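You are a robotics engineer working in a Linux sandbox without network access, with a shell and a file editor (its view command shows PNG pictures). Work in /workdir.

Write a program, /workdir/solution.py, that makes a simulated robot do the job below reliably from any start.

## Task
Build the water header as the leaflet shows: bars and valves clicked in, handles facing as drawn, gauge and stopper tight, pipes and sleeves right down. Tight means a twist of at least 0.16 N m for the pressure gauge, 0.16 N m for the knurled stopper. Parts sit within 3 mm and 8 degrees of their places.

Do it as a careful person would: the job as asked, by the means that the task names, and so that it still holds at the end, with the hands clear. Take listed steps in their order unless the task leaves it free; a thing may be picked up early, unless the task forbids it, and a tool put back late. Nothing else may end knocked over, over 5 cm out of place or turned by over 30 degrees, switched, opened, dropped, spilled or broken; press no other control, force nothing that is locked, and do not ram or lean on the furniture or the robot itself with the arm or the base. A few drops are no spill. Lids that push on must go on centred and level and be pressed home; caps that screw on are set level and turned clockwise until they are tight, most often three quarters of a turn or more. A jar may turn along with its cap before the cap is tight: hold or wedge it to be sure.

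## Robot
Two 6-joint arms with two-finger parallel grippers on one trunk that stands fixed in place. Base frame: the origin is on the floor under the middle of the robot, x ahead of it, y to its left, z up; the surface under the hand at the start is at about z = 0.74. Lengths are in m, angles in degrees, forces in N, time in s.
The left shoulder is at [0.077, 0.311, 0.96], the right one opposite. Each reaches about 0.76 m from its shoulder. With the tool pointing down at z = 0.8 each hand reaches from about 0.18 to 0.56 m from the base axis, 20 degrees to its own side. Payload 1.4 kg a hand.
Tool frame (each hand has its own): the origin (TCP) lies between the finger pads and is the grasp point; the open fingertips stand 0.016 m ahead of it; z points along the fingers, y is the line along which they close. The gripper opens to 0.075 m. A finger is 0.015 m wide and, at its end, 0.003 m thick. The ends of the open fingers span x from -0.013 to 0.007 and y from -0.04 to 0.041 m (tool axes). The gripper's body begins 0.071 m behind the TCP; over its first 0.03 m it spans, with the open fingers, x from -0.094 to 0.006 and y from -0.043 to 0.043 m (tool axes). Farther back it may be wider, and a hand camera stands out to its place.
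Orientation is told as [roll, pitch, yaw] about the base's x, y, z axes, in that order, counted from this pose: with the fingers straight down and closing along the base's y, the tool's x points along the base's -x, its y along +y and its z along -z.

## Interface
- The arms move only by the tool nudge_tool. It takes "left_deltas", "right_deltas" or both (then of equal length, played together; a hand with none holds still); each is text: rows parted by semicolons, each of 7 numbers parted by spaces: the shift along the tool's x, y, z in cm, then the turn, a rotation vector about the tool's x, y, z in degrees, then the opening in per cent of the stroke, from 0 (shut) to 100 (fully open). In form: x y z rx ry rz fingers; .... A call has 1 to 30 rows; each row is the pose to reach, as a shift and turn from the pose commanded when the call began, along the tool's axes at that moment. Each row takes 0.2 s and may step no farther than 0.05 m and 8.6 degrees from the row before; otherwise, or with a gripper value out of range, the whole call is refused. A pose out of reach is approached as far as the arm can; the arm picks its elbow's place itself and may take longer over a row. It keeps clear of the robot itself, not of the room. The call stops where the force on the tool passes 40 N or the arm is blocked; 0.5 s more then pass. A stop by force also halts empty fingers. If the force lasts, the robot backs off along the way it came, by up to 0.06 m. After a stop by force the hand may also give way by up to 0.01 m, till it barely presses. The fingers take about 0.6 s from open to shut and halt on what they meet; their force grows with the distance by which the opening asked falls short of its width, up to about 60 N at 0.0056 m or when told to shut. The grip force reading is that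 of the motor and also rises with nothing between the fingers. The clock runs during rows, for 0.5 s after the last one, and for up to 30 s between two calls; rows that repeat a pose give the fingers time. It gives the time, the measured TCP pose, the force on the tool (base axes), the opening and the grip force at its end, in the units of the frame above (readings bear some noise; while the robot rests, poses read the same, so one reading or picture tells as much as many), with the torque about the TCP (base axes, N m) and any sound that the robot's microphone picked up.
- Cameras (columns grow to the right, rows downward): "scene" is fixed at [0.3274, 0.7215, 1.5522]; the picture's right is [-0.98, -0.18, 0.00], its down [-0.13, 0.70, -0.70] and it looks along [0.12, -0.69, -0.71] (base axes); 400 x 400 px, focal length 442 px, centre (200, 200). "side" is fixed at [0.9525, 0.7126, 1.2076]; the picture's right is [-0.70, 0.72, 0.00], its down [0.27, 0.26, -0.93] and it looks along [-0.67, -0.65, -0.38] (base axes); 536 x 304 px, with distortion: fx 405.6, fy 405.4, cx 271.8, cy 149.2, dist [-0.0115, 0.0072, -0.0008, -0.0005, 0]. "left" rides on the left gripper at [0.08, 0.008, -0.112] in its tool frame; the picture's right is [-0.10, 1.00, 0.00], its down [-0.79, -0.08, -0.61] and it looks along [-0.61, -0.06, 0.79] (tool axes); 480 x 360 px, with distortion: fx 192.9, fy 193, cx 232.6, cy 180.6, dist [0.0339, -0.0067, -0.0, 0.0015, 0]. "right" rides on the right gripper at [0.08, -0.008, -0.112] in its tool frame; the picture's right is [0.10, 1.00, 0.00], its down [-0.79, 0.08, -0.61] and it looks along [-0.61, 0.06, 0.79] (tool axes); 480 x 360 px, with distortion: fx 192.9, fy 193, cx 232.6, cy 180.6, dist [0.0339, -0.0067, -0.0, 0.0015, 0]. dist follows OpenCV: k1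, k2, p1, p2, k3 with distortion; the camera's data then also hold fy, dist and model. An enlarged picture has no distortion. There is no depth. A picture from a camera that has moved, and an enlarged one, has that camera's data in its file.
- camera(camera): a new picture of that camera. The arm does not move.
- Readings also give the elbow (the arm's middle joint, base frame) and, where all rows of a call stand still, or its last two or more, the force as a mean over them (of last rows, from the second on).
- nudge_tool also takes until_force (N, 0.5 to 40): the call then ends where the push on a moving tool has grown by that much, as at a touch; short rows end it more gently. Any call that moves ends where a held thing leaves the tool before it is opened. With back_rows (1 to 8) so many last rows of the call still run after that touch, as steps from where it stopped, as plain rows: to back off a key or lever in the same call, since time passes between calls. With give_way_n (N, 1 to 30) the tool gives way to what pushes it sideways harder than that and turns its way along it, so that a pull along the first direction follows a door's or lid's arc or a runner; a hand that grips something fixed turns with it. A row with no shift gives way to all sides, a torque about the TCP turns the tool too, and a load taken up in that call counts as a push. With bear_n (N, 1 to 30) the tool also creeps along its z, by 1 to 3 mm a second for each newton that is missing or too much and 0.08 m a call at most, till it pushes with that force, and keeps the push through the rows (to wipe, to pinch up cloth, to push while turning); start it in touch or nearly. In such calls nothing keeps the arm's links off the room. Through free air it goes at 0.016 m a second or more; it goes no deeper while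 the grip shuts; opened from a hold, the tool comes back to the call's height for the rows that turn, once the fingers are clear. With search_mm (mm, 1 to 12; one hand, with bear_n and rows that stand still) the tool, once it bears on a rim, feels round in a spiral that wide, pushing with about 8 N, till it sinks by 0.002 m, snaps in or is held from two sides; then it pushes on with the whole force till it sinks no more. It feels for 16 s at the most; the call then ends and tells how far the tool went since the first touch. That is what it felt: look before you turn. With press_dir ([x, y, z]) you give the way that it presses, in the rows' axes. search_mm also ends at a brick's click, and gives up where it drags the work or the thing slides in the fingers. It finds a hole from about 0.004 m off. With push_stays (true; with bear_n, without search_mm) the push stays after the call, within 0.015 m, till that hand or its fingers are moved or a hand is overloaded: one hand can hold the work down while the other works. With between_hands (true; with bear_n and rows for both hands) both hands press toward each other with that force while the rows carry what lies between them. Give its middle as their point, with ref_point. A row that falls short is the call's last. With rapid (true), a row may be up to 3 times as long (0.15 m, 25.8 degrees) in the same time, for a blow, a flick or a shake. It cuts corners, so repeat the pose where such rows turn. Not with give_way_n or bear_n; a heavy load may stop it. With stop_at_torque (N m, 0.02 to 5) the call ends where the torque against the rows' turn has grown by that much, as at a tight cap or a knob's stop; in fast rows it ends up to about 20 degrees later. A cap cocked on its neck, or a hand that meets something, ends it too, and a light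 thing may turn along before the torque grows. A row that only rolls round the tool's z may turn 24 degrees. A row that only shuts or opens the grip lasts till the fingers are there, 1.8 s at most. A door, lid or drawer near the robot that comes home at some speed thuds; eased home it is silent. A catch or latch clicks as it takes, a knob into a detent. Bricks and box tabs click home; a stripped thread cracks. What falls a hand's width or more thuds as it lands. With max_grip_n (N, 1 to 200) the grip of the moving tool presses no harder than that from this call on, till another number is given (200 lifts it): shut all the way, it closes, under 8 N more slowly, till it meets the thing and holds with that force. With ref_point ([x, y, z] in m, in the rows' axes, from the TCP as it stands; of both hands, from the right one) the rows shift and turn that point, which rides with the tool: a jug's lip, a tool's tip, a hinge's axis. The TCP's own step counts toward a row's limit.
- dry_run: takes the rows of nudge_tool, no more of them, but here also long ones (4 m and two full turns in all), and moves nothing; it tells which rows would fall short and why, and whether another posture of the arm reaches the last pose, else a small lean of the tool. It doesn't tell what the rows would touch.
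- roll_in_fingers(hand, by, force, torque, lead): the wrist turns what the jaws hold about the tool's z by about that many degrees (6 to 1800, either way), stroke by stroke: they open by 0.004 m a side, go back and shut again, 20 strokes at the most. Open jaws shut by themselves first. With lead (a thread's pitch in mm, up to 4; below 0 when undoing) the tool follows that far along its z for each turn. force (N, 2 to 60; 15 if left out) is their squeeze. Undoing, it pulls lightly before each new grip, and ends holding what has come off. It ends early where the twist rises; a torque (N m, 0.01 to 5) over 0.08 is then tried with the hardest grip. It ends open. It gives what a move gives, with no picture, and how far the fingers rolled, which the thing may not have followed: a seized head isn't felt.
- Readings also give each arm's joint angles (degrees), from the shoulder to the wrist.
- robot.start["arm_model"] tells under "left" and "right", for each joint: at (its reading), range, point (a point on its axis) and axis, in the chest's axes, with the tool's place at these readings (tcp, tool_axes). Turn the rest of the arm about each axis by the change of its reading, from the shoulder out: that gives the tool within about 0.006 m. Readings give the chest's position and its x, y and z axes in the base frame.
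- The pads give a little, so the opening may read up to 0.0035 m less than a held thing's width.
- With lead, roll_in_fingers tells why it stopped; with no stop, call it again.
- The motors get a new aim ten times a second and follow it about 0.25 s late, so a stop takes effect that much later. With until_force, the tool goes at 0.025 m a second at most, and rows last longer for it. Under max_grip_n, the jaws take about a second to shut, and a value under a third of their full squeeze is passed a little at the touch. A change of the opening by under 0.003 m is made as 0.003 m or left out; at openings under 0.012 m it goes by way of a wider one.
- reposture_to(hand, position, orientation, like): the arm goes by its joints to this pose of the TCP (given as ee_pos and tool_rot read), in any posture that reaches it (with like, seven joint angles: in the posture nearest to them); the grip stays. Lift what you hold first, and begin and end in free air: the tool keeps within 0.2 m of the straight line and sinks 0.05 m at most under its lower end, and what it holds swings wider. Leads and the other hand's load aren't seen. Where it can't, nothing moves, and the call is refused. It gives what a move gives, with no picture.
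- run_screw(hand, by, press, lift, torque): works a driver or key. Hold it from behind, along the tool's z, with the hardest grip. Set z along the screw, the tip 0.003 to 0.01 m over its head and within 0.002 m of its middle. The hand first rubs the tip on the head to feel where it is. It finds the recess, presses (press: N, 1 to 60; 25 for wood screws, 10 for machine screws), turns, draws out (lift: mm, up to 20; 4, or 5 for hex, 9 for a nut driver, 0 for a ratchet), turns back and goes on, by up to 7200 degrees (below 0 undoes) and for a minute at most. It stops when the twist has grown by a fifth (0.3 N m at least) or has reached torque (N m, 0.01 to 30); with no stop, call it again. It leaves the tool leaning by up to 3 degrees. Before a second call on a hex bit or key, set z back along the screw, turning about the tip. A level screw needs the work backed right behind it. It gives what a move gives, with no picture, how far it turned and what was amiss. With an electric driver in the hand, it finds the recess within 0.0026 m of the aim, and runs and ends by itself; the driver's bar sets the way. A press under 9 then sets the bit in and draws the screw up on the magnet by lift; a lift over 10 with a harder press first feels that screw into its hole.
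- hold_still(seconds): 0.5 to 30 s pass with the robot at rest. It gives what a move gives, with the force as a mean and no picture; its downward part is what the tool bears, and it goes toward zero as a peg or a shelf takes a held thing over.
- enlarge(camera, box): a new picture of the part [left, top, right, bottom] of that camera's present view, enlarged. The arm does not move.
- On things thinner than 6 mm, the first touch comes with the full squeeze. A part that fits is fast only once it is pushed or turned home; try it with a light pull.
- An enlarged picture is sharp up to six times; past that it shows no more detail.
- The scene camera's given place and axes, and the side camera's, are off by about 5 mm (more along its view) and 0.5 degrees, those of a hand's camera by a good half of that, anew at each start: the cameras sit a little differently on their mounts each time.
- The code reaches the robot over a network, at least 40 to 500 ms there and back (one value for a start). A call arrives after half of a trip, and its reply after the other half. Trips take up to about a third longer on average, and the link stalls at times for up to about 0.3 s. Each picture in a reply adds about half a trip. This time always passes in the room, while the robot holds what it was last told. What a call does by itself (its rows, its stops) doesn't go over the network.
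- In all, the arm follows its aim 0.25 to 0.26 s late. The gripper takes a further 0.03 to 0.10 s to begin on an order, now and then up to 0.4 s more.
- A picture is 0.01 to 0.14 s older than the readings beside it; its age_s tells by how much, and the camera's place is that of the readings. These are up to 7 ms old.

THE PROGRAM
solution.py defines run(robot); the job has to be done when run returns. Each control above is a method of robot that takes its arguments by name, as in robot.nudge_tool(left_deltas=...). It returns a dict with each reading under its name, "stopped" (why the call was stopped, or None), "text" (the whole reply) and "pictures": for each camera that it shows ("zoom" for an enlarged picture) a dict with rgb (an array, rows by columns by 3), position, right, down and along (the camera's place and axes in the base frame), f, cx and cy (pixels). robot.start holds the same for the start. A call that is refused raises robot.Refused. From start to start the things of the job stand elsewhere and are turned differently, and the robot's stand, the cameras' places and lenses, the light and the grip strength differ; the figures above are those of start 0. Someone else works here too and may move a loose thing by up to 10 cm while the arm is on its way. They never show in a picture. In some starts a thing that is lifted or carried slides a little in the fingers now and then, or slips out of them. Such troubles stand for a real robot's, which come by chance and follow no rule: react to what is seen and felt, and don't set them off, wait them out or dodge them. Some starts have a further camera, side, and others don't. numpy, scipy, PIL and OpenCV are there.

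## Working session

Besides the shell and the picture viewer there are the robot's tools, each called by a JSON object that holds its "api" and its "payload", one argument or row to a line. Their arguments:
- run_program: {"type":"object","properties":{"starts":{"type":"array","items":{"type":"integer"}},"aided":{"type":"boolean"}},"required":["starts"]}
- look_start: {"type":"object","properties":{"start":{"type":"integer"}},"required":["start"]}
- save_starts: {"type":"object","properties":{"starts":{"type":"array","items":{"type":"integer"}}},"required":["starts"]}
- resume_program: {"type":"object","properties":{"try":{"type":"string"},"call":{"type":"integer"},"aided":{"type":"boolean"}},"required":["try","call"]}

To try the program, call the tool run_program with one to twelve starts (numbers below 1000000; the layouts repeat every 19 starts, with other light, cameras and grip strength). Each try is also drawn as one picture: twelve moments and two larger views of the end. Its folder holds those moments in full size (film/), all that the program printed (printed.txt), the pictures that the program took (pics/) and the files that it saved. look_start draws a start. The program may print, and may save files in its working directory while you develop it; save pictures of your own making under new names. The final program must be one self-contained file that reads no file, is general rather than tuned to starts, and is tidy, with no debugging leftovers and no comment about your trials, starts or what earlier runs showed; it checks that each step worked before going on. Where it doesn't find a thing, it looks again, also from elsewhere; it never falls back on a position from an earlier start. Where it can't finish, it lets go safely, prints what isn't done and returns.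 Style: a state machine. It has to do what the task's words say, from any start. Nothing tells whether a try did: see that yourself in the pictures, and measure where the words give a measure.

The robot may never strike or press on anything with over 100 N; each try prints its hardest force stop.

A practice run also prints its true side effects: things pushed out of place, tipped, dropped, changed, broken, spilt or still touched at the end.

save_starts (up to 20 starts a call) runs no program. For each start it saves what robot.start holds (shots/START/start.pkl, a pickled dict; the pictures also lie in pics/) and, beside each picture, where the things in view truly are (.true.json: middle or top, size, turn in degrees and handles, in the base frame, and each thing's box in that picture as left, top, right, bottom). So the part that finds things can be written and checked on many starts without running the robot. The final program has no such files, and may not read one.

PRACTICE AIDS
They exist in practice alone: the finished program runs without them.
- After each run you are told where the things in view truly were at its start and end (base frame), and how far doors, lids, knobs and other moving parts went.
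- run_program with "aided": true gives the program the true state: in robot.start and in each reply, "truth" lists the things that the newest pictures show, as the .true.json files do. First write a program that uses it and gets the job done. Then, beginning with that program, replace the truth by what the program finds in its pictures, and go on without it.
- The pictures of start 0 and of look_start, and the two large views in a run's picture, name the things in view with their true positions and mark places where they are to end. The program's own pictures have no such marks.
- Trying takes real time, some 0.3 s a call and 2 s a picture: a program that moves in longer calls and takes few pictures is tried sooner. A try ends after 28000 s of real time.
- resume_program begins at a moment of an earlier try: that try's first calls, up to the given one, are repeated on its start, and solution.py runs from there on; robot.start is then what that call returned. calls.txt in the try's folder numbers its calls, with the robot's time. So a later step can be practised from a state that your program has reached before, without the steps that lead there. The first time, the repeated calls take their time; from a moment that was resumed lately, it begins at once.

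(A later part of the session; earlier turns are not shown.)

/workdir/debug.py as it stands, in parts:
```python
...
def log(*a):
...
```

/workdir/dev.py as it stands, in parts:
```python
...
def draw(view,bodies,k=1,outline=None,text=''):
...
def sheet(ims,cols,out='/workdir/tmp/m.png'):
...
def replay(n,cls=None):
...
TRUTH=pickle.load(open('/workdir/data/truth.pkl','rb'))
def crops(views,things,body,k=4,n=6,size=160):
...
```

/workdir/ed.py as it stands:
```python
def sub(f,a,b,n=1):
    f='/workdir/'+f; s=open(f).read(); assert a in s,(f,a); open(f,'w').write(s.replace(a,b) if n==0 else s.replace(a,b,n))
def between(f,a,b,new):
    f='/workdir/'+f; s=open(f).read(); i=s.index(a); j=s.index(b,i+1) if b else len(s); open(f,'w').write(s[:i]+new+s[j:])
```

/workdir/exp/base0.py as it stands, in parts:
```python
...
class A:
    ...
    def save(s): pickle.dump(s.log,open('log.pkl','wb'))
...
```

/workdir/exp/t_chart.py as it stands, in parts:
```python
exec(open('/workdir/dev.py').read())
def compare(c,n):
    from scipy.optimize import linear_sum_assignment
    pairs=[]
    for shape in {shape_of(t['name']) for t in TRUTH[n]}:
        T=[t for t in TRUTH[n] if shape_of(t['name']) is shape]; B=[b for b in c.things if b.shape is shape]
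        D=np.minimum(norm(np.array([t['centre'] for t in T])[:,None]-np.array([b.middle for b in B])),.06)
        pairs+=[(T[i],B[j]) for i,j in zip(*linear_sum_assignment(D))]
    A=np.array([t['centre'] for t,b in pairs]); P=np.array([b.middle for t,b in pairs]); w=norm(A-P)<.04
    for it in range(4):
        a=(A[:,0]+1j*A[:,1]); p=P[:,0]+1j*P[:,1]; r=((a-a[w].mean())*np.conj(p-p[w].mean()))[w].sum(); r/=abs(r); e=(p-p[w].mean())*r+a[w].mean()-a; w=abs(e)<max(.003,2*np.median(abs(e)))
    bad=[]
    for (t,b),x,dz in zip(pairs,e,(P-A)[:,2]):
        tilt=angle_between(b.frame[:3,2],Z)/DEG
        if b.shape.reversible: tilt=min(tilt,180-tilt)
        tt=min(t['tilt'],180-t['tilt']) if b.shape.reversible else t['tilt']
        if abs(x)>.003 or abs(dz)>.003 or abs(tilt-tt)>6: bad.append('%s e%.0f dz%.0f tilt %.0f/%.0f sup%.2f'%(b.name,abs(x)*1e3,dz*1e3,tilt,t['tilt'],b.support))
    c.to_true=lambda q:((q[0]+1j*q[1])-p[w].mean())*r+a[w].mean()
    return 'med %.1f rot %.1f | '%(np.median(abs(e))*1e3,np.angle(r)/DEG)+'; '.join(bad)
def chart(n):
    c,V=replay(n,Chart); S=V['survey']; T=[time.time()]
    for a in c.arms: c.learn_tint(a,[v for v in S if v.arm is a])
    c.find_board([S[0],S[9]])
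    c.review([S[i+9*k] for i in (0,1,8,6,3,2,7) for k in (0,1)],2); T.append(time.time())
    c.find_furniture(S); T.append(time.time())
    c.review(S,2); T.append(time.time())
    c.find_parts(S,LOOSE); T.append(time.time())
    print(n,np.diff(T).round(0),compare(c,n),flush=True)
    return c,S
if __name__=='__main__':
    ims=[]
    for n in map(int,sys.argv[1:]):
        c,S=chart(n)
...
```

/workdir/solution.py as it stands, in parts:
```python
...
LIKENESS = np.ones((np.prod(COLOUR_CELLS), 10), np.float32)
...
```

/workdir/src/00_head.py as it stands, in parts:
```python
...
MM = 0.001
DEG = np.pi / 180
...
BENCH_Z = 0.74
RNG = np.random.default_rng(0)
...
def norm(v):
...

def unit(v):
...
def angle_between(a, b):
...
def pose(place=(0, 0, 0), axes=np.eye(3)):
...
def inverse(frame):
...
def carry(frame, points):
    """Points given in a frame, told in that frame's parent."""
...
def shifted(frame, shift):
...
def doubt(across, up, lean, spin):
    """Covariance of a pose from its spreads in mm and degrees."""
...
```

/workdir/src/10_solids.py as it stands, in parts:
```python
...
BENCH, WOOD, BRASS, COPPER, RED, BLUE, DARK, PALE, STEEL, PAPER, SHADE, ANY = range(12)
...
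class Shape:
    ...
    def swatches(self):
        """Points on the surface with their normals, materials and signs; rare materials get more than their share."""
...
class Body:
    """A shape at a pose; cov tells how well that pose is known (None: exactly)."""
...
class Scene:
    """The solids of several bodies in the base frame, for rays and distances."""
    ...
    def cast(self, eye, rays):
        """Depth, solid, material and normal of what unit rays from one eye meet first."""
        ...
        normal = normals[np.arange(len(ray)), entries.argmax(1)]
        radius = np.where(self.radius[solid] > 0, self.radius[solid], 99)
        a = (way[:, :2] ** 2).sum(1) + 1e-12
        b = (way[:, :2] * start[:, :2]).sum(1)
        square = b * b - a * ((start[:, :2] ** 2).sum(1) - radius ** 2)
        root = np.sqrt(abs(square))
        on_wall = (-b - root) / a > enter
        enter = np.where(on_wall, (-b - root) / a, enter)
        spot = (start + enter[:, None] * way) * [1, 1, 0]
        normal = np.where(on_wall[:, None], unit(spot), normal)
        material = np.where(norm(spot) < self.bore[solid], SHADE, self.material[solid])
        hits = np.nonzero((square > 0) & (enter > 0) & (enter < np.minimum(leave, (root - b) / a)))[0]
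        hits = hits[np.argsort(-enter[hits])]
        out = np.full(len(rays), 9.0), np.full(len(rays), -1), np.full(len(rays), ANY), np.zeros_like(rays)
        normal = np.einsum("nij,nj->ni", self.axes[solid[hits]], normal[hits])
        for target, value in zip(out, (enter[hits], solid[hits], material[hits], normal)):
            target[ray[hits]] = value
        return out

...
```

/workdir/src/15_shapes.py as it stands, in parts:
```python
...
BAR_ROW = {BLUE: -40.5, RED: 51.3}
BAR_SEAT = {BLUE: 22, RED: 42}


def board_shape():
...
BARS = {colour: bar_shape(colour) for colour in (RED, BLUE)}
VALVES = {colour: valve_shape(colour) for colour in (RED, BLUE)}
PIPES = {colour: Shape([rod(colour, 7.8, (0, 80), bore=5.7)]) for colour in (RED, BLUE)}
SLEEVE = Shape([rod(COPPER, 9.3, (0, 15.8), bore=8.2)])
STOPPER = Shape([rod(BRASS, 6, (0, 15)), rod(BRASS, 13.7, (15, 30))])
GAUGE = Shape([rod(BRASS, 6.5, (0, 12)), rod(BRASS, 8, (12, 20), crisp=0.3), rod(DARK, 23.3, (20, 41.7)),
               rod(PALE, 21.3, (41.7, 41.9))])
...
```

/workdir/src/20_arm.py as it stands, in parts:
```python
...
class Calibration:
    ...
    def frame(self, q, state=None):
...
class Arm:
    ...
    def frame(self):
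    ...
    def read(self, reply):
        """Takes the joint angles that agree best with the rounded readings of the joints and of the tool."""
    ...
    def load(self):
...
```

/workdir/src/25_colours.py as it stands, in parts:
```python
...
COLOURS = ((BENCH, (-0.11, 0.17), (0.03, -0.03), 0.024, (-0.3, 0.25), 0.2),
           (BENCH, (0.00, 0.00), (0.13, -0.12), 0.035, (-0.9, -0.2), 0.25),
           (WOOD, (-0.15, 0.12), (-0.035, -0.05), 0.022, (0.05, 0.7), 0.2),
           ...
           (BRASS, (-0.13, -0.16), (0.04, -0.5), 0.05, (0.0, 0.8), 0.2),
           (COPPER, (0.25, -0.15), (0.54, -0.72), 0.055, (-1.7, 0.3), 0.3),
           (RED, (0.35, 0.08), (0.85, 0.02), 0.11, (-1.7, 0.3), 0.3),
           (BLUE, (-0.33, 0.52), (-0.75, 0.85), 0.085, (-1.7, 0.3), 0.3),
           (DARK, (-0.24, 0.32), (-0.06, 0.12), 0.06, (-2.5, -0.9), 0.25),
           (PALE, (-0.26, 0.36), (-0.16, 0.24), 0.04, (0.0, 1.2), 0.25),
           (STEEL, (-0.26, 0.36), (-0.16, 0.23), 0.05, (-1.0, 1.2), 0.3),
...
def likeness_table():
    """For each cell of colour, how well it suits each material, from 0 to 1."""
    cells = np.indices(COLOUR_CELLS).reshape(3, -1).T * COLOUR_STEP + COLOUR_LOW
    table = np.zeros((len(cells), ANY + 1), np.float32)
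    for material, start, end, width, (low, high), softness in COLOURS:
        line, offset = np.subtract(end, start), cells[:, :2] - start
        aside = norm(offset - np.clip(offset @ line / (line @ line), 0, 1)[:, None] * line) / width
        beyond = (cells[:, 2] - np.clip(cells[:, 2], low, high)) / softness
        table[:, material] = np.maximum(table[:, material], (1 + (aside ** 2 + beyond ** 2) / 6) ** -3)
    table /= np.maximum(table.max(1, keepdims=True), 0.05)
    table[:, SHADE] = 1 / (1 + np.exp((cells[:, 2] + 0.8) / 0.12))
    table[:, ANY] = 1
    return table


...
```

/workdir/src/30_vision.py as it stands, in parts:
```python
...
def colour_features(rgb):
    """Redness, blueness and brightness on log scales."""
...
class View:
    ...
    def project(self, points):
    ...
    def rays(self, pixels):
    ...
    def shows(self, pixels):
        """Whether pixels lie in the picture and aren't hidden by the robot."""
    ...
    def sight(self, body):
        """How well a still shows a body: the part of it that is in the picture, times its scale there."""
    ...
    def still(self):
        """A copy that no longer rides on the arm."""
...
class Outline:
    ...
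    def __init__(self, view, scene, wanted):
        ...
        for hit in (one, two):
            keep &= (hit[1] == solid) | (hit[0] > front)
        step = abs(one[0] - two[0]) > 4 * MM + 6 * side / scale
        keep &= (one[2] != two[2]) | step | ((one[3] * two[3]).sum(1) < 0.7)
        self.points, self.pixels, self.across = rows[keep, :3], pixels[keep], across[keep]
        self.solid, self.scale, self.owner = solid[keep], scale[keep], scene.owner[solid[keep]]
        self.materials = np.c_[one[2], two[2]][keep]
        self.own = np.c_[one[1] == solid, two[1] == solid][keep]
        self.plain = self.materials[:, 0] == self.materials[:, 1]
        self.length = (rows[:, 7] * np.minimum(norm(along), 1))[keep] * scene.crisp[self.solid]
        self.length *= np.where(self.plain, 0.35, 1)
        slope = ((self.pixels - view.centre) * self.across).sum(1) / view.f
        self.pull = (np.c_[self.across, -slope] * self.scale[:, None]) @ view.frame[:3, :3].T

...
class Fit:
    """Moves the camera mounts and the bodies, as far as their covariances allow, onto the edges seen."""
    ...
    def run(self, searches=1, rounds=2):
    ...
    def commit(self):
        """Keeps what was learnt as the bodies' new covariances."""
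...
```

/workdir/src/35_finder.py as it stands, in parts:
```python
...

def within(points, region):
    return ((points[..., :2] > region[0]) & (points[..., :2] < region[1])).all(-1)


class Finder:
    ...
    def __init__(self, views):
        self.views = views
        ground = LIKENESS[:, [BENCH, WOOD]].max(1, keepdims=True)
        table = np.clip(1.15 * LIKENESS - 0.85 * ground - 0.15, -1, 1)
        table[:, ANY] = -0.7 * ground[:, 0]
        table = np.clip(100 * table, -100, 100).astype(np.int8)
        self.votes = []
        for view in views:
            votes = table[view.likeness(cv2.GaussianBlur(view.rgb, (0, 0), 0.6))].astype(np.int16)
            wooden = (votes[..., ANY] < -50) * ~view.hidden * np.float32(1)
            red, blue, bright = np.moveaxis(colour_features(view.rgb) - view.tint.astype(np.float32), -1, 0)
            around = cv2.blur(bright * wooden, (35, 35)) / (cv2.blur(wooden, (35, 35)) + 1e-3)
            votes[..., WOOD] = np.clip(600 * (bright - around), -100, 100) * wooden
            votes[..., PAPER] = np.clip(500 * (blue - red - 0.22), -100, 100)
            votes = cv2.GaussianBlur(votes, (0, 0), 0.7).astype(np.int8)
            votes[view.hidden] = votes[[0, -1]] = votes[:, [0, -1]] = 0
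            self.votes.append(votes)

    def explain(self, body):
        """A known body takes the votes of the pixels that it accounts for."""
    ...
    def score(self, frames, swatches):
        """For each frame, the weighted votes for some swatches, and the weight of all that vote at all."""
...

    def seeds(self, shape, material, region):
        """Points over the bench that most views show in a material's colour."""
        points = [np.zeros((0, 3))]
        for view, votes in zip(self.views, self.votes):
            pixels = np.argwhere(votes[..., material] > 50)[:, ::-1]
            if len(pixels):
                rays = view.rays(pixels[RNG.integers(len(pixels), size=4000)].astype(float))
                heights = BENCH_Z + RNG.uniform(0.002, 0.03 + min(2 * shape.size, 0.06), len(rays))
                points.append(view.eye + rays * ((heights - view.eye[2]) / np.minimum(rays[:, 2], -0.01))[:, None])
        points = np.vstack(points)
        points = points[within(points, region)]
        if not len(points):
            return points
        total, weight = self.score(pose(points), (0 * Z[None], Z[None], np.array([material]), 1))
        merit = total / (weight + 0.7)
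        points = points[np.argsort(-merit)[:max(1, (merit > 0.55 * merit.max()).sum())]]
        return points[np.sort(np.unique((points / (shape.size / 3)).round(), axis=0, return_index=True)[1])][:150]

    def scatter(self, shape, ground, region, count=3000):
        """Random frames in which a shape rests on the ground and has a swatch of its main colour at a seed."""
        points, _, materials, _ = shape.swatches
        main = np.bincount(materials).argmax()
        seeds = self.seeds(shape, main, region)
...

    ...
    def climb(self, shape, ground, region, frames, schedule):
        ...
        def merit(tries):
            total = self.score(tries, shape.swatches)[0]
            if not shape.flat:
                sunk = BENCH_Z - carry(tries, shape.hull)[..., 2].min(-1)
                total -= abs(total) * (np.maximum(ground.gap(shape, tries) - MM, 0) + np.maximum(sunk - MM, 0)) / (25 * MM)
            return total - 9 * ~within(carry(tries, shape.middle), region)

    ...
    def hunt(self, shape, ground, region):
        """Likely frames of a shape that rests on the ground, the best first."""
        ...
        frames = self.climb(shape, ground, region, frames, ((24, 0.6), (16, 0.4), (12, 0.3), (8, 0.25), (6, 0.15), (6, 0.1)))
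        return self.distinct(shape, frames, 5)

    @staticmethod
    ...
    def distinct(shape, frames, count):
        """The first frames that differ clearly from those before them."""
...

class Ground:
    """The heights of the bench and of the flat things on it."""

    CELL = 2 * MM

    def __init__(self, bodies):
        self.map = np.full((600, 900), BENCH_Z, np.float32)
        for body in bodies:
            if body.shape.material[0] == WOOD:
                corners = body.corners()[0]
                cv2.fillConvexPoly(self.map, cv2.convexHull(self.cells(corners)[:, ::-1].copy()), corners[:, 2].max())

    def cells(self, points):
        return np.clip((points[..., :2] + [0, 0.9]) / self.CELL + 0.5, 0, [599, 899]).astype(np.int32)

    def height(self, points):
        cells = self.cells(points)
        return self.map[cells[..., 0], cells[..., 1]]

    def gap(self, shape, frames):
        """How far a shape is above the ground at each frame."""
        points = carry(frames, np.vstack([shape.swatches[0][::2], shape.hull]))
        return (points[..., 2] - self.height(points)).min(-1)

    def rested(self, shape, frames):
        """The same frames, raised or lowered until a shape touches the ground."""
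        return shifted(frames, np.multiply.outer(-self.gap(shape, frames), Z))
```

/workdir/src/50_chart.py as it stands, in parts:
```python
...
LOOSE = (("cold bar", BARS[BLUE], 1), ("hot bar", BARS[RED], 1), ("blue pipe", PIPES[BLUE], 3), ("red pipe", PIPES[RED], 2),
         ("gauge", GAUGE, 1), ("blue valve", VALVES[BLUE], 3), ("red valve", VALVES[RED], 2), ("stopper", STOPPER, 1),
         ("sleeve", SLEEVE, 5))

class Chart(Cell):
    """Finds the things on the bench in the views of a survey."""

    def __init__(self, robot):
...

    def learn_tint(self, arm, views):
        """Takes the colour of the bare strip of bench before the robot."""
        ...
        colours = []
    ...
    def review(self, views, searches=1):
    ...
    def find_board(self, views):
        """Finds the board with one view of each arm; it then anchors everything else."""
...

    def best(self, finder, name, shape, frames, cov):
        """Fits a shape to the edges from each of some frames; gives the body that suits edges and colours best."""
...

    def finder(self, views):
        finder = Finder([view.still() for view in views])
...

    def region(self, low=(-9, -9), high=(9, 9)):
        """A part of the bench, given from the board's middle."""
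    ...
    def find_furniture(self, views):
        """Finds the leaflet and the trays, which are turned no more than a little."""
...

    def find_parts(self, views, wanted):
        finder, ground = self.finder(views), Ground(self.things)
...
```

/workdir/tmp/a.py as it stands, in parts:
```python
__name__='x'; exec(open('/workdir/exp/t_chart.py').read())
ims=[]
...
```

View /workdir/tmp/m.png

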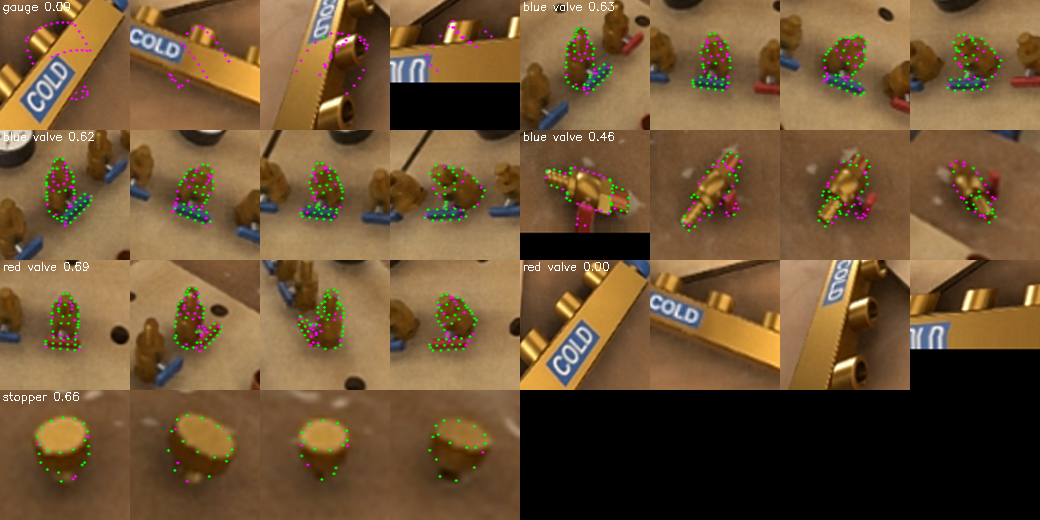

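```bash
cd /workdir; python - <<'E'
from ed import *
sub('src/35_finder.py','''def within(''','''TELLING = np.array([0, 1, 1, 1.3, 2, 2, 0.7, 2, 0.3, 1, 0.6, 1])


def within(''')
sub('src/35_finder.py','main = np.bincount(materials).argmax()','main = np.bincount(materials, TELLING[materials]).argmax()')
sub('src/35_finder.py','1.15 * LIKENESS - 0.85 * ground - 0.15','1.3 * LIKENESS - 0.7 * ground - 0.3')
sub('src/35_finder.py','''            if not shape.flat:
                sunk = BENCH_Z - carry(tries, shape.hull)[..., 2].min(-1)
                total -= abs(total) * (np.maximum(ground.gap(shape, tries) - MM, 0) + np.maximum(sunk - MM, 0)) / (25 * MM)
            return total''','''            if not shape.flat:
                total -= abs(total) * ground.fault(shape, tries)
            return total''')
sub('src/35_finder.py','''    def seeds(''','''    def cover(self, body, others):
        """The votes of the pixels in which a body would show among others, and the number of those pixels."""
        scene, total, area = Scene(others + [body]), 0.0, 1.0
        for view, votes in zip(self.views, self.votes):
            if view.sight(body) > 100:
                pixels = np.clip(view.project(carry(body.frame, body.shape.hull))[0], 0, view.size - 1).astype(int)
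                low, high = pixels.min(0), pixels.max(0) + 1
                stride = 1 + int(np.sqrt((high - low).prod() / 900))
                pixels = np.mgrid[low[0]:high[0]:stride, low[1]:high[1]:stride].reshape(2, -1).T
                _, solid, material, _ = scene.cast(view.eye, view.rays(pixels))
                weights = TELLING[material] * stride ** 2 * (solid >= len(scene.solids) - len(body.shape.solids))
                total += weights @ votes[pixels[:, 1], pixels[:, 0], material] / 100
                area += weights @ view.shows(pixels)
        return total, area

    def seeds(''')
between('src/35_finder.py','class Ground',None,'''class Ground:
    """Maps of the heights on which a thing may rest: the least and the most that they can be."""

    CELL = 2 * MM

    def __init__(self, bodies):
        self.level, self.high = np.full((2, 600, 900), BENCH_Z, np.float32)
        for body in bodies:
            if body.shape.material[0] == WOOD:
                for corners, material in zip(body.corners(), body.shape.material):
                    outline, top = cv2.convexHull(self.cells(corners)[:, ::-1].copy()), corners[:, 2].max()
                    if material == SHADE:
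                        cv2.fillConvexPoly(self.level, outline, top - HOLE_DEPTH)
                    else:
                        for heights in (self.high, self.level)[:1 + (material == WOOD)]:
                            cv2.fillConvexPoly(heights, outline, top)
        self.low, self.high = cv2.erode(self.level, np.ones((5, 5))), cv2.dilate(self.high, np.ones((3, 3)))

    def cells(self, points):
        return np.clip((points[..., :2] + [0, 0.9]) / self.CELL + 0.5, 0, [599, 899]).astype(np.int32)

    def gaps(self, shape, frames, *maps):
        """How far a shape is above each of some maps, at each frame."""
        points = carry(frames, np.vstack([shape.swatches[0][::2], shape.hull]))
        rows, columns = np.moveaxis(self.cells(points), -1, 0)
        return [(points[..., 2] - heights[rows, columns]).min(-1) for heights in maps]

    def fault(self, shape, frames):
        """How much a shape floats or is sunk; 1 is too much to be believed."""
        low, high = self.gaps(shape, frames, self.low, self.high)
        return (np.maximum(high - MM, 0) + np.maximum(-low - MM, 0)) / (16 * MM)

    def rested(self, shape, frames):
        """The same frames, raised or lowered until a shape touches the ground."""
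        return shifted(frames, np.multiply.outer(-self.gaps(shape, frames, self.low)[0], Z))
''')
sub('src/15_shapes.py','BAR_SEAT = {BLUE: 22, RED: 42}\n','BAR_SEAT = {BLUE: 22, RED: 42}\nHOLE_DEPTH = 12 * MM\n')
between('src/50_chart.py','LOOSE =','\n\nclass Chart','''KINDS = {"cold bar": (BARS[BLUE], 1), "hot bar": (BARS[RED], 1), "blue pipe": (PIPES[BLUE], 3), "red pipe": (PIPES[RED], 2),
         "blue valve": (VALVES[BLUE], 3), "red valve": (VALVES[RED], 2), "gauge": (GAUGE, 1), "stopper": (STOPPER, 1),
         "sleeve": (SLEEVE, 5)}
''')
between('src/50_chart.py','    def best(','    def finder(','''    def best(self, finder, name, shape, frames, cov, ground=None):
        """Fits a shape to the edges from each of some frames; gives the body that suits edges and colours best."""
        bodies = [Body(name, shape, frame, cov) for frame in frames]
        for body in bodies:
            views = sorted(finder.views, key=lambda view: -view.sight(body))[:6]
            Fit(views, self.things + [body], [body]).run(2).commit()
            if shape.flat:
                body.merit = body.quality = finder.score(body.frame[None], shape.swatches)[0][0] * body.support
            else:
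                total, area = finder.cover(body, self.things)
                body.quality = total / (area + 300) * body.support * max(1 - ground.fault(shape, body.frame), 0)
                body.merit = body.quality * np.sqrt(area)
        return max(bodies, key=lambda body: body.merit, default=None)

''')
between('src/50_chart.py','    def find_parts',None,'''    def missing(self, word=""):
        names = [body.name for body in self.things]
        return [name for name, (_, count) in KINDS.items() if word in name and names.count(name) < count]

    def find_parts(self, views, region):
        """Finds the parts that are missing: the plain cases first, and the big parts before the small ones."""
        finder, ground = self.finder(views), Ground(self.things)
        for least in (0.25, 0.15, 0.06):
            for word in ("bar", "pipe", "valve", "gauge", "stopper", "sleeve"):
                while self.missing(word):
                    found = [self.best(finder, name, KINDS[name][0], finder.hunt(KINDS[name][0], ground, region)[:4],
                                       doubt(2, 2, 5, 5), ground) for name in self.missing(word)]
                    found = [body for body in found if body and body.quality > least]
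                    if not found:
                        break
                    self.things.append(max(found, key=lambda body: body.merit))
                    finder.explain(self.things[-1])
''')
sub('exp/t_chart.py','c.find_parts(S,LOOSE)','c.find_parts(S,c.region())')
sub('exp/t_chart.py',"""        D=np""","""        if not B: continue
        D=np""")
sub('exp/t_chart.py',"abs(tilt-tt)>6","abs(tilt-tt)>(14 if b.shape is SLEEVE else 6)")
sub('exp/t_chart.py',"""sup%.2f'%(b.name,abs(x)*1e3,dz*1e3,tilt,t['tilt'],b.support))""","""q%.2f'%(b.name,abs(x)*1e3,dz*1e3,tilt,t['tilt'],b.quality))""")
sub('exp/t_chart.py',"""    return 'med %.1f rot %.1f | '%(np.median(abs(e))*1e3,np.angle(r)/DEG)+""","""    return ' '.join('%s%.0f'%(b.name.split()[-1][:2],100*b.quality) for b in c.things[7:])+'\\n%d      MISSING %s '%(n,c.missing())+""")
sub('exp/t_chart.py',"""print(n,np.diff(T).round(0),compare(c,n),flush=True)""","""print(n,round(T[-1]-T[0]),compare(c,n),flush=True)
    pickle.dump([(b.name,b.frame) for b in c.things],open('/workdir/data/scene%d.pkl'%n,'wb'))""")
between('exp/t_chart.py',"if __name__",None,"""if __name__=='__main__':
    for n in map(int,sys.argv[1:]): chart(n)
""")
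E
./T exp/t_chart.py
```

```text
0 22 ba40 ba39 pi61 pi55 pi52 pi49 pi44 va40 va36 va38 va36 va34 ga41 st63 sl20 sl17 sl10
0      MISSING ['sleeve'] 
1 26 ba37 ba32 pi59 pi56 pi37 pi35 pi33 va43 va36 va32 va29 va28 ga30 st27 sl36 sl37 sl28 sl32 sl11
1      MISSING [] sleeve e10 dz1 tilt 72/90 q0.11
2 25 ba30 ba38 pi64 pi50 pi51 pi45 pi44 va47 va37 va44 va37 va33 ga34 st62 sl42 sl39 sl36 sl24 sl25
2      MISSING [] 
3 23 ba38 ba38 pi59 pi57 pi48 pi43 pi43 va44 va44 va41 va38 va35 ga29 st38
3      MISSING ['sleeve'] 
4 24 ba42 ba32 pi64 pi63 pi44 pi48 pi46 va39 va31 va31 va27 va26 st57 sl38 sl28 sl25 sl26 sl19
4      MISSING ['gauge'] 
5 27 ba47 ba42 pi67 pi60 pi55 pi48 pi45 va43 va41 va36 va34 va34 ga32 st40 sl32 sl24 sl16 sl15 sl15
5      MISSING [] 
6 26 ba48 ba46 pi69 pi67 pi54 pi56 pi56 va45 va37 va42 va40 va34 ga35 st50 sl22 sl21 sl17 sl15 sl12
6      MISSING [] 
7 26 ba39 ba29 pi61 pi52 pi42 pi38 pi30 va45 va31 va34 va34 st32 sl43 sl40 sl37 sl39 sl39 va16
7      MISSING ['gauge'] 
8 32 ba28 pi51 pi51 pi29 pi30 ba23 pi25 va21 va19 st34 sl30 va9 va11 sl31 sl13 sl32 sl29
8      MISSING ['blue valve', 'gauge'] sleeve e105 dz-7 tilt 74/0 q0.13
9 27 ba37 ba37 pi57 pi55 pi39 pi39 pi31 va33 va30 va27 st37 sl31 sl27 sl30 va22 va23 ga22 sl23 sl21
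9      MISSING [] 
10 27 ba44 ba38 pi67 pi61 pi52 pi48 pi50 va41 va37 va33 va33 ga40 st60 sl33 sl34 sl32 sl31 sl28 va26
10      MISSING [] 
11 26 ba44 pi71 pi64 pi54 pi53 pi37 va44 ga43 st60 sl36 sl26 ba32 va37 va38 va33 va31 sl11 sl8 sl7
11      MISSING [] sleeve e1 dz-0 tilt 90/0 q0.07
12 27 ba40 ba38 pi64 pi50 pi46 pi45 pi38 va39 va29 va32 va30 va25 st43 sl41 sl34 sl34 sl34 sl30 ga15
12      MISSING [] 
13 25 ba38 ba34 pi69 pi69 pi59 pi54 pi59 va48 va40 va39 va38 va30 ga31 st46 sl25 sl23 sl22 sl23 sl21
13      MISSING [] 
14 24 ba54 ba45 pi64 pi61 pi51 pi51 pi49 va55 va48 va47 va40 va41 ga42 st71 sl32 sl16 sl16 sl17
14      MISSING ['sleeve'] sleeve e1 dz1 tilt 90/0 q0.17
15 26 ba37 ba42 pi64 pi57 pi48 pi43 pi41 va38 va29 va35 va33 va29 st56 sl35 sl35 sl28 sl24 sl24
15      MISSING ['gauge'] 
16 27 ba37 ba32 pi59 pi59 pi45 pi33 va30 va28 st56 pi23 va24 va29 va23 sl24 sl25 sl20 sl20
16      MISSING ['gauge', 'sleeve'] 
17 25 ba39 ba32 pi62 pi58 pi45 pi46 pi38 va41 va37 va41 va35 va31 ga30 st67 sl22 sl16 sl15 sl10 sl11
17      MISSING [] sleeve e2 dz0 tilt 84/0 q0.10; blue pipe e1 dz3 tilt 1/0 q0.38
18 26 ba29 ba28 pi54 pi47 pi30 pi30 va48 va39 va38 va36 va31 st31 sl40 sl34 sl40 sl33 sl33 pi25
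18      MISSING ['gauge'] 
```

```bash
cd /workdir; cat > tmp/a.py <<'E'
__name__='x'; exec(open('/workdir/exp/t_chart.py').read())
for n in map(int,sys.argv[1:]):
    c,V=replay(n,Chart); S=V['survey']
    for a in c.arms: c.learn_tint(a,[v for v in S if v.arm is a])
    c.find_board([S[0],S[9]]); c.review([S[i+9*k] for i in (0,1,8,6,3,2,7) for k in (0,1)],2); c.find_furniture(S); c.review(S,2)
    old=pickle.load(open('/workdir/data/scene%d.pkl'%n,'rb')); M=c.board.frame@inverse(old[2][1])
    for name,F in old[7:]:
        if name!='sleeve': b=Body(name,KINDS[name][0],M@F,doubt(1,1,1,1)); b.quality=0; c.things.append(b)
    c.review(S,1); compare(c,n); o=c.to_true([0,0]); r=c.to_true([1,0])-o
    for t in TRUTH[n]:
        if 'sleeve' in t['name'] and t['tilt']==0:
            p=(t['centre'][0]+1j*t['centre'][1]-o)/r; c.things.append(Body('sleeve',SLEEVE,pose([p.real,p.imag,t['foot_top_z'][0]]),doubt(.5,.1,.1,1)))
    sc=Scene(c.things); out=[]
    for v in S:
        px=np.mgrid[0:480,0:260].reshape(2,-1).T; d,sol,m,nn=sc.cast(v.eye,v.rays(px)); hit=v.eye+v.rays(px)*d[:,None]
        m=np.where((sol<0)|~v.shows(px)|~within(hit,c.region((-.27,-.55),(.3,.55)))|np.isin(sc.owner[sol],(1,3)),ANY,m); F=colour_features(cv2.GaussianBlur(v.rgb,(0,0),.6))[px[:,1],px[:,0]]-v.tint
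        M=m.reshape(480,260).astype('u1'); inner=(cv2.erode(M,np.ones((3,3)))==cv2.dilate(M,np.ones((3,3)))).ravel()
        for mat in range(ANY):
            i=np.nonzero((m==mat)&(inner if mat in(BENCH,WOOD,BRASS,RED,BLUE,PALE,PAPER) else True))[0]; i=RNG.permutation(i)[:(1500 if mat<2 else 300)]; out.append(np.c_[F[i],m[i],n+0*i])
    np.save('/workdir/tmp/col%d.npy'%n,np.vstack(out))
    if n in(3,8,11,15): cv2.imwrite('/workdir/tmp/f%d.png'%n,np.hstack([i for b in c.things[-3:] for i in crops(S,c.things,b,n=3,size=120)]))
E
./T tmp/a.py; cat > tmp/b.py <<'E'
exec(open('/workdir/dev.py').read())
D=np.vstack([np.load('/workdir/tmp/col%d.npy'%n) for n in range(19)]); names='BENCH WOOD BRASS COPPER RED BLUE DARK PALE STEEL PAPER SHADE'.split(); ims=[]
G=D[D[:,3]<2]
def H(x,a,b,ra,rb): 
    h=np.histogram2d(-x[:,b],x[:,a],(250,300),((-rb[1],-rb[0]),ra))[0]; h=cv2.GaussianBlur(h,(0,0),1); return np.clip(np.log1p(h/h.max()*60)/np.log(61),0,1)*255
for m in(COPPER,SHADE,DARK,PALE,BRASS):
    x=D[D[:,3]==m]; col=[]
    for a,b,ra,rb in((0,1,(-.5,.7),(-1.2,.6)),(0,2,(-.5,.7),(-2.2,1.2))):
        im=np.stack([H(G,a,b,ra,rb),H(x,a,b,ra,rb),H(x,a,b,ra,rb)*.5],-1).astype('u1')
        for u in np.arange(-.4,.7,.2): c=int((u-ra[0])/(ra[1]-ra[0])*300); im[::5,c]=120; cv2.putText(im,'%.1f'%u,(c-10,247),0,.3,(255,255,255))
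        for u in np.arange(-2,1.2,.2 if b==1 else .5): r=int((rb[1]-u)/(rb[1]-rb[0])*250); im[r%250 if 0<r<250 else 0,::5]=120; cv2.putText(im,'%.1f'%u,(0,r),0,.3,(255,255,255))
        cv2.putText(im,names[m],(200,12),0,.4,(255,255,255)); col.append(im)
    ims.append(np.vstack(col))
a=np.hstack(ims); b=np.vstack([cv2.imread('/workdir/tmp/f%d.png'%n) for n in(3,8,11)]); sheet([a,b],1)
E
python tmp/b.py
```

```text
(no output)
```

View /workdir/tmp/m.png

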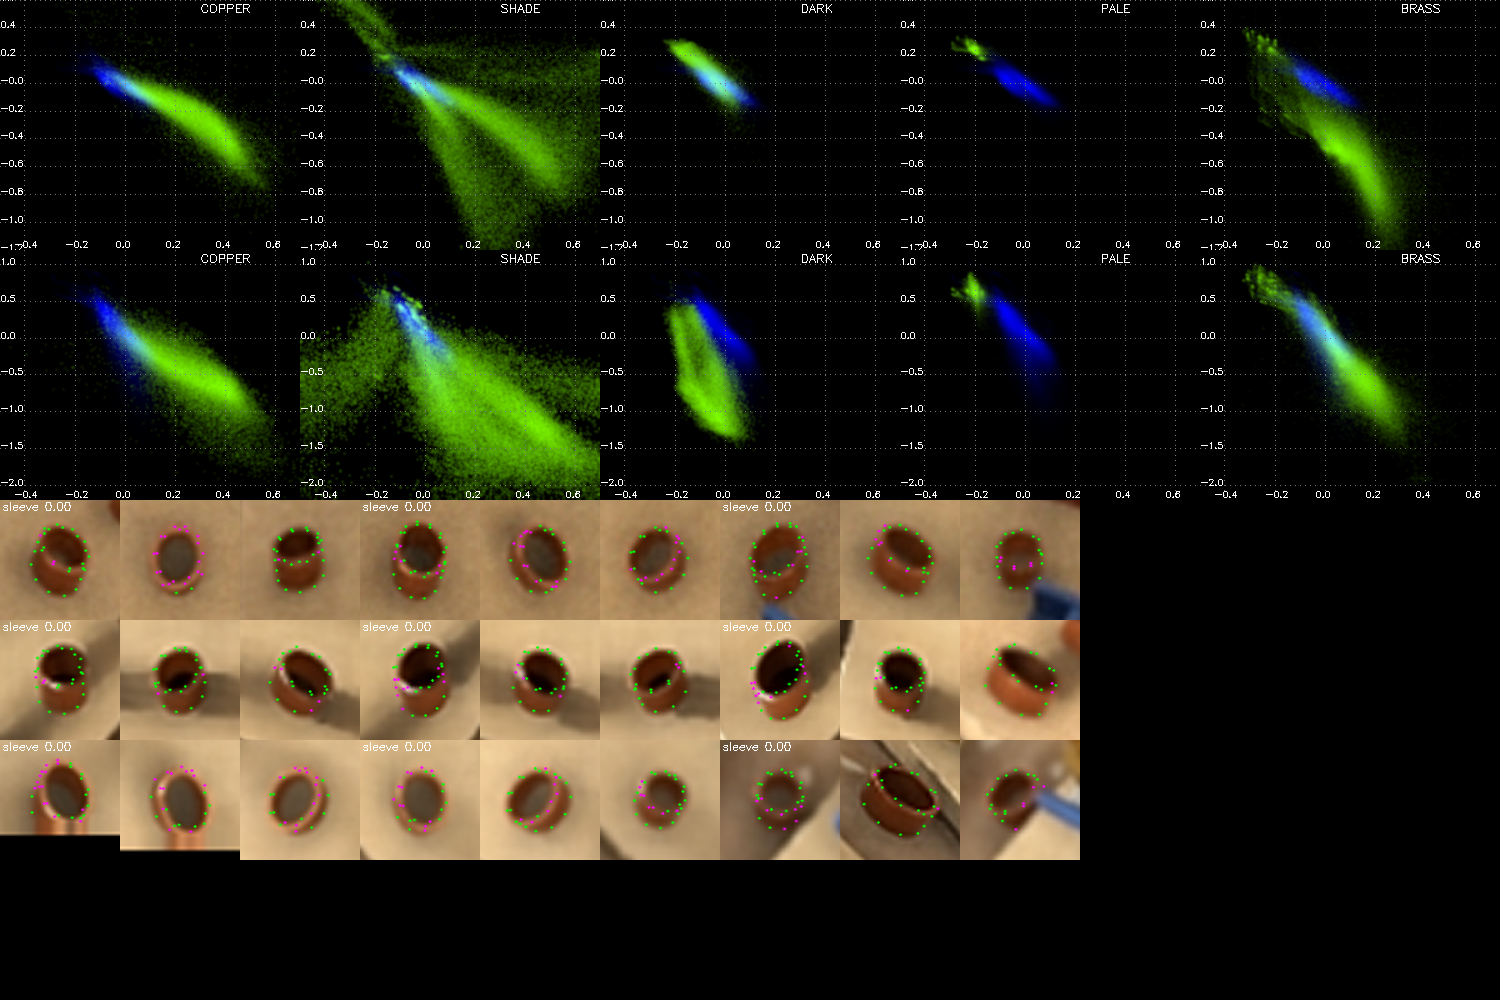

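```bash
cd /workdir; python - <<'E'
from ed import *
between('src/10_solids.py','''        spot = (start + enter[:, None] * way) * [1, 1, 0]''','''        hits = hits[np.argsort''','''        met = (square > 0) & (enter > 0) & (enter < np.minimum(leave, (root - b) / a))
        inside = norm((start + enter[:, None] * way)[:, :2]) < self.bore[solid]
        enter = np.where(inside, (np.sqrt(abs(square - a * (radius ** 2 - self.bore[solid] ** 2))) - b) / a, enter)
        outward = unit((start + enter[:, None] * way) * [1, 1, 0])
        normal = np.where(on_wall[:, None], outward, np.where(inside[:, None], -outward, normal))
        hits = np.nonzero(met & (enter < leave))[0]
''')
sub('src/10_solids.py','(enter[hits], solid[hits], material[hits], normal)','(enter[hits], solid[hits], self.material[solid[hits]], normal)')
sub('src/30_vision.py','''        self.plain = self.materials[:, 0] == self.materials[:, 1]
''','''        plain = (self.materials[:, 0] == self.materials[:, 1]) & (scene.bore[self.solid] == 0)
''')
sub('src/30_vision.py','np.where(self.plain, 0.35, 1)','np.where(plain, 0.35, 1)')
sub('src/25_colours.py','''           (COPPER, (0.25, -0.15), (0.54, -0.72), 0.055, (-1.7, 0.3), 0.3),
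''','''           (COPPER, (0.19, -0.15), (0.36, -0.33), 0.045, (-1.7, 0.3), 0.3),
           (COPPER, (0.36, -0.35), (0.58, -0.75), 0.06, (-2.0, 0.3), 0.3),
''')
sub('src/25_colours.py','''           (DARK, (-0.24, 0.32), (-0.06, 0.12), 0.06, (-2.5, -0.9), 0.25),
           (PALE, (-0.26, 0.36), (-0.16, 0.24), 0.04,''','''           (DARK, (-0.24, 0.32), (-0.12, 0.16), 0.045, (-2.5, -0.45), 0.2),
           (DARK, (-0.12, 0.16), (0.03, -0.05), 0.045, (-2.5, -1.0), 0.2),
           (PALE, (-0.26, 0.34), (-0.18, 0.22), 0.035,''')
sub('src/25_colours.py','0.035, (-0.9, -0.2), 0.25),','0.033, (-0.75, -0.2), 0.2),')
sub('src/25_colours.py','(cells[:, 2] + 0.8) / 0.12','(cells[:, 2] + 0.4) / 0.12')
E
./T exp/t_chart.py
```

```text
0 23 ba39 ba41 pi63 pi61 pi56 pi53 pi48 va36 va36 va39 va31 va37 ga50 st62 sl28 sl26 sl33 sl16 sl16
0      MISSING [] sleeve e0 dz0 tilt 89/0 q0.28; sleeve e1 dz0 tilt 88/0 q0.26; sleeve e0 dz-0 tilt 88/0 q0.16
1 27 ba38 ba32 pi64 pi59 pi43 pi40 pi39 va44 va36 va29 va33 va29 ga56 st26 sl30 sl27 sl24 sl21 sl19
1      MISSING [] sleeve e1 dz-0 tilt 86/0 q0.30; sleeve e1 dz-1 tilt 89/0 q0.24; sleeve e1 dz-0 tilt 86/0 q0.27; sleeve e1 dz0 tilt 14/0 q0.19
2 25 ba34 ba37 pi67 pi50 pi54 pi54 pi49 va48 va36 va44 va35 va31 ga58 st63 sl34 sl31 sl34 sl29 sl45
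2      MISSING [] sleeve e1 dz-0 tilt 87/0 q0.29; sleeve e0 dz0 tilt 90/0 q0.31; sleeve e0 dz-0 tilt 86/0 q0.34; sleeve e0 dz-1 tilt 88/0 q0.34
3 23 ba40 ba40 pi63 pi62 pi55 pi49 pi48 va45 va44 va41 va38 va36 ga53 st38 sl36 sl27 sl31 sl27 sl28
3      MISSING [] 
4 24 ba43 ba36 pi68 pi67 pi48 pi53 pi47 va39 va31 va30 va26 ga47 st59 sl39 sl32 sl26 sl27 sl39 va23
4      MISSING [] sleeve e0 dz0 tilt 87/0 q0.32; sleeve e1 dz0 tilt 89/0 q0.27; sleeve e1 dz0 tilt 86/0 q0.26
5 25 ba48 ba45 pi67 pi65 pi60 pi56 pi50 va46 va39 va39 va35 va33 ga47 st40 sl34 sl40 sl35 sl34 sl29
5      MISSING [] 
6 26 ba50 ba48 pi71 pi67 pi58 pi61 pi59 va46 va38 va41 va40 va35 ga59 st50 sl42 sl42 sl37 sl36 sl33
6      MISSING [] 
7 27 ba40 ba34 pi62 pi59 pi49 pi46 pi38 va45 va32 va35 va35 ga53 st35 sl33 sl30 sl31 sl32 sl30 va21
7      MISSING [] sleeve e1 dz2 tilt 86/0 q0.33; sleeve e1 dz0 tilt 87/0 q0.32; sleeve e0 dz-0 tilt 89/0 q0.31; sleeve e1 dz0 tilt 87/0 q0.30
8 29 ba30 pi56 pi53 pi36 pi31 ga29 ba24 pi25 va25 va19 st29 sl8 sl17 sl21 sl16 sl13
8      MISSING ['blue valve', 'red valve'] blue pipe e1 dz-4 tilt 2/0 q0.25; cold bar e3 dz-0 tilt 68/70 q0.30; red valve e169 dz-29 tilt 93/0 q0.25; sleeve e2 dz-2 tilt 87/0 q0.16; sleeve e2 dz-2 tilt 81/0 q0.13; sleeve e2 dz-1 tilt 87/0 q0.21; sleeve e1 dz-0 tilt 83/0 q0.17; sleeve e268 dz-15 tilt 17/0 q0.08
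9 27 ba36 ba36 pi58 pi56 pi40 pi42 pi34 va33 va30 ga55 st54 sl26 sl34 sl29 sl28 va27 va21 va23 sl27
9      MISSING [] sleeve e0 dz-0 tilt 88/0 q0.34; sleeve e0 dz-0 tilt 85/0 q0.28; sleeve e1 dz1 tilt 87/0 q0.27; sleeve e1 dz0 tilt 89/0 q0.26; sleeve e1 dz-1 tilt 89/0 q0.29
10 25 ba38 ba42 pi68 pi62 pi54 pi51 pi53 va40 va37 va33 va33 ga58 st59 sl30 sl29 sl26 sl25 va23 sl31
10      MISSING [] sleeve e1 dz-1 tilt 89/0 q0.25; sleeve e0 dz-2 tilt 90/0 q0.26; sleeve e1 dz-0 tilt 87/0 q0.30; sleeve e1 dz-0 tilt 89/0 q0.29
11 23 ba43 ba26 pi70 pi66 pi55 pi54 pi42 va45 va39 va39 va34 va31 ga56 st60 sl41 sl33 sl24 sl22 sl31
11      MISSING [] 
12 24 ba42 ba38 pi65 pi49 pi50 pi44 pi42 va29 va30 va40 va30 va25 ga38 st43 sl38 sl29 sl32 sl30 sl38
12      MISSING [] sleeve e1 dz-0 tilt 89/0 q0.38; sleeve e0 dz-1 tilt 89/0 q0.29; sleeve e1 dz-1 tilt 89/0 q0.30; sleeve e0 dz-2 tilt 88/0 q0.32
13 24 ba38 ba37 pi70 pi70 pi60 pi58 pi62 va49 va40 va39 va40 va30 ga59 st45 sl39 sl38 sl36 sl38 sl26
13      MISSING [] 
14 23 ba53 ba47 pi66 pi64 pi54 pi54 pi52 va53 va49 va46 va40 va39 ga62 st71 sl36 sl37 sl33 sl29
14      MISSING ['sleeve'] 
15 25 ba42 pi68 pi61 pi49 pi43 pi44 va36 va29 va28 ga34 st26 sl31 sl32 ba16 va33 va31 sl26 sl24 sl24
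15      MISSING [] sleeve e1 dz0 tilt 90/0 q0.31; sleeve e1 dz0 tilt 90/0 q0.32; sleeve e2 dz0 tilt 88/0 q0.26; sleeve e2 dz-1 tilt 88/0 q0.24
16 27 ba37 ba31 pi61 pi62 pi49 pi32 pi26 va31 va31 va27 st54 sl26 sl31 va24 va24 ga23 sl26 sl23 sl20
16      MISSING [] sleeve e1 dz1 tilt 90/0 q0.23; sleeve e1 dz0 tilt 90/0 q0.20; sleeve e2 dz0 tilt 89/0 q0.26; sleeve e1 dz-1 tilt 86/0 q0.26
17 22 ba39 ba35 pi64 pi62 pi49 pi50 pi44 va42 va44 va38 va35 va31 ga55 st68 sl33 sl37 sl31 sl30 sl29
17      MISSING [] 
18 24 ba28 ba30 pi58 pi51 pi36 pi31 pi30 va49 va40 va38 va36 va30 ga35 st32 sl26 sl28 sl24 sl27 sl27
18      MISSING [] sleeve e1 dz-0 tilt 88/0 q0.28; sleeve e1 dz-0 tilt 86/0 q0.26; sleeve e1 dz-0 tilt 86/0 q0.27; sleeve e1 dz-0 tilt 89/0 q0.24
```

```bash
cd /workdir; python - <<'E'
from ed import *
sub('src/35_finder.py','''        return self.distinct(shape, frames, 5)
''','''        frames = self.distinct(shape, frames, 4)
        if shape.round:
            upright = ground.rested(shape, pose(carry(frames[:2], shape.middle)))
            frames = self.distinct(shape, np.concatenate([upright, frames]), 6)
        return frames
''')
sub('src/50_chart.py','ground, region)[:4],','ground, region),')
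E
cat > tmp/a.py <<'E'
__name__='x'; exec(open('/workdir/exp/t_chart.py').read())
ims=[]
_b=Chart.best
def best(self,finder,name,shape,frames,cov,g=None):
    if name in sys.argv[2:]:
        print(name,*['%s t%d s%.2f q%.2f m%.1f|'%((r.middle*1e3).round(),angle_between(r.frame[:3,2],Z)/DEG,r.support,r.quality,r.merit) for r in [_b(self,finder,name,shape,[f],cov,g) for f in frames]])
    return _b(self,finder,name,shape,frames,cov,g)
Chart.best=best
c,S=chart(int(sys.argv[1]))
for b in c.things:
    if b.name in sys.argv[2:]: ims+=crops(S,c.things,b,n=4,size=130)
if sys.argv[1]=='8': sheet([draw(S[i].still(),c.things)[::-1,::-1][110:] for i in(0,6,8,9,12,13,15,16,17)],3)
E
python tmp/a.py 9 sleeve | cut -c1-260;  python tmp/a.py 8 'blue valve'| cut -c1-260
```

```text
sleeve [ 424. -176.  763.] t7 s0.65 q0.32 m14.6| [ 435. -340.  765.] t8 s0.69 q0.36 m15.1| [ 423. -176.  765.] t94 s0.50 q0.24 m11.3| [ 436. -339.  765.] t93 s0.57 q0.31 m12.8| [ 424. -175.  763.] t92 s0.46 q0.21 m9.4| [ 436. -339.  763.] t91 s0.55 q0.26 m10.1
sleeve [ 435. -340.  765.] t8 s0.69 q0.37 m15.1| [ 436. -340.  764.] t93 s0.60 q0.33 m13.5| [ 436. -339.  763.] t88 s0.55 q0.26 m9.7| [ 425. -125.  763.] t90 s0.49 q0.24 m9.7| [ 424. -125.  762.] t92 s0.55 q0.24 m9.3|
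sleeve [ 425. -125.  764.] t10 s0.70 q0.38 m16.4| [ 424. -125.  764.] t93 s0.52 q0.27 m11.3| [ 424. -126.  762.] t92 s0.55 q0.24 m9.0| [ 424. -125.  763.] t95 s0.57 q0.24 m9.1| [ 422. -275.  765.] t92 s0.55 q0.26 m10.4|
sleeve [ 423. -275.  764.] t7 s0.71 q0.32 m12.8| [ 423. -275.  764.] t94 s0.50 q0.22 m8.8| [ 423. -275.  765.] t92 s0.57 q0.28 m11.2| [ 541. -376.  753.] t108 s0.17 q0.04 m1.5| [ 543. -378.  750.] t103 s0.14 q0.04 m1.4|
sleeve [ 543. -377.  749.] t12 s0.25 q0.06 m2.5| [ 424. -225.  765.] t4 s0.64 q0.26 m10.1| [ 540. -376.  753.] t108 s0.17 q0.04 m1.5| [ 423. -225.  765.] t92 s0.54 q0.25 m9.5| [ 424. -225.  764.] t92 s0.55 q0.24 m9.5| [ 543. -376.  753.] t92 s0.26 q0.06 m2.5|
9 27 ba36 ba36 pi59 pi58 pi42 pi41 pi35 va30 va28 ga55 st55 sl33 sl36 sl38 sl32 sl26 va25 va23 va30
9      MISSING [] 
blue valve [428. 408. 782.] t88 s0.13 q0.05 m3.3| [424. 422. 773.] t75 s0.12 q0.02 m1.7| [ 554. -225.  778.] t0 s0.58 q0.32 m22.1| [441. 363. 783.] t18 s0.10 q0.02 m1.3|
blue valve [427. 422. 771.] t70 s0.13 q0.02 m1.6| [428. 414. 778.] t80 s0.13 q0.06 m4.3| [431. 414. 783.] t112 s0.17 q0.01 m1.1| [431. 425. 772.] t66 s0.15 q0.05 m3.9|
blue valve [ 554. -175.  778.] t0 s0.59 q0.31 m23.1| [594. -65. 768.] t34 s0.43 q0.19 m14.2| [597. -65. 769.] t35 s0.37 q0.16 m11.1| [604. -71. 754.] t83 s0.21 q0.00 m0.0|
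blue valve [ 589. -438.  752.] t92 s0.41 q0.19 m12.6| [ 585. -440.  749.] t85 s0.46 q0.04 m2.6| [328. 232. 755.] t80 s0.09 q0.00 m0.0| [ 581. -439.  756.] t88 s0.32 q0.06 m4.3|
blue valve [ 589. -438.  752.] t93 s0.42 q0.19 m12.9| [ 586. -440.  748.] t87 s0.47 q0.04 m2.3| [327. 231. 754.] t74 s0.06 q0.00 m0.1| [ 582. -440.  754.] t92 s0.32 q0.05 m3.6|
blue valve [326. 235. 757.] t76 s0.09 q0.00 m0.2| [307. 243. 753.] t74 s0.09 q0.01 m0.5| [322. 233. 756.] t62 s0.07 q0.01 m0.3| [597. -71. 759.] t85 s0.19 q0.02 m1.3|
blue valve [325. 233. 755.] t83 s0.07 q0.01 m0.3| [294. 239. 755.] t55 s0.05 q0.00 m0.1| [337. 234. 758.] t93 s0.13 q-0.01 m-0.3| [307. 239. 749.] t75 s0.07 q0.01 m0.2|
8 35 ba30 pi57 pi55 pi32 pi32 va32 ga43 ba23 pi21 va31 va35 va28 st20 sl9 sl34 sl13 sl36 sl29
8      MISSING ['blue valve'] blue pipe e1 dz-4 tilt 5/0 q0.21; sleeve e116 dz-14 tilt 70/0 q0.13; sleeve e258 dz-15 tilt 9/0 q0.09
```

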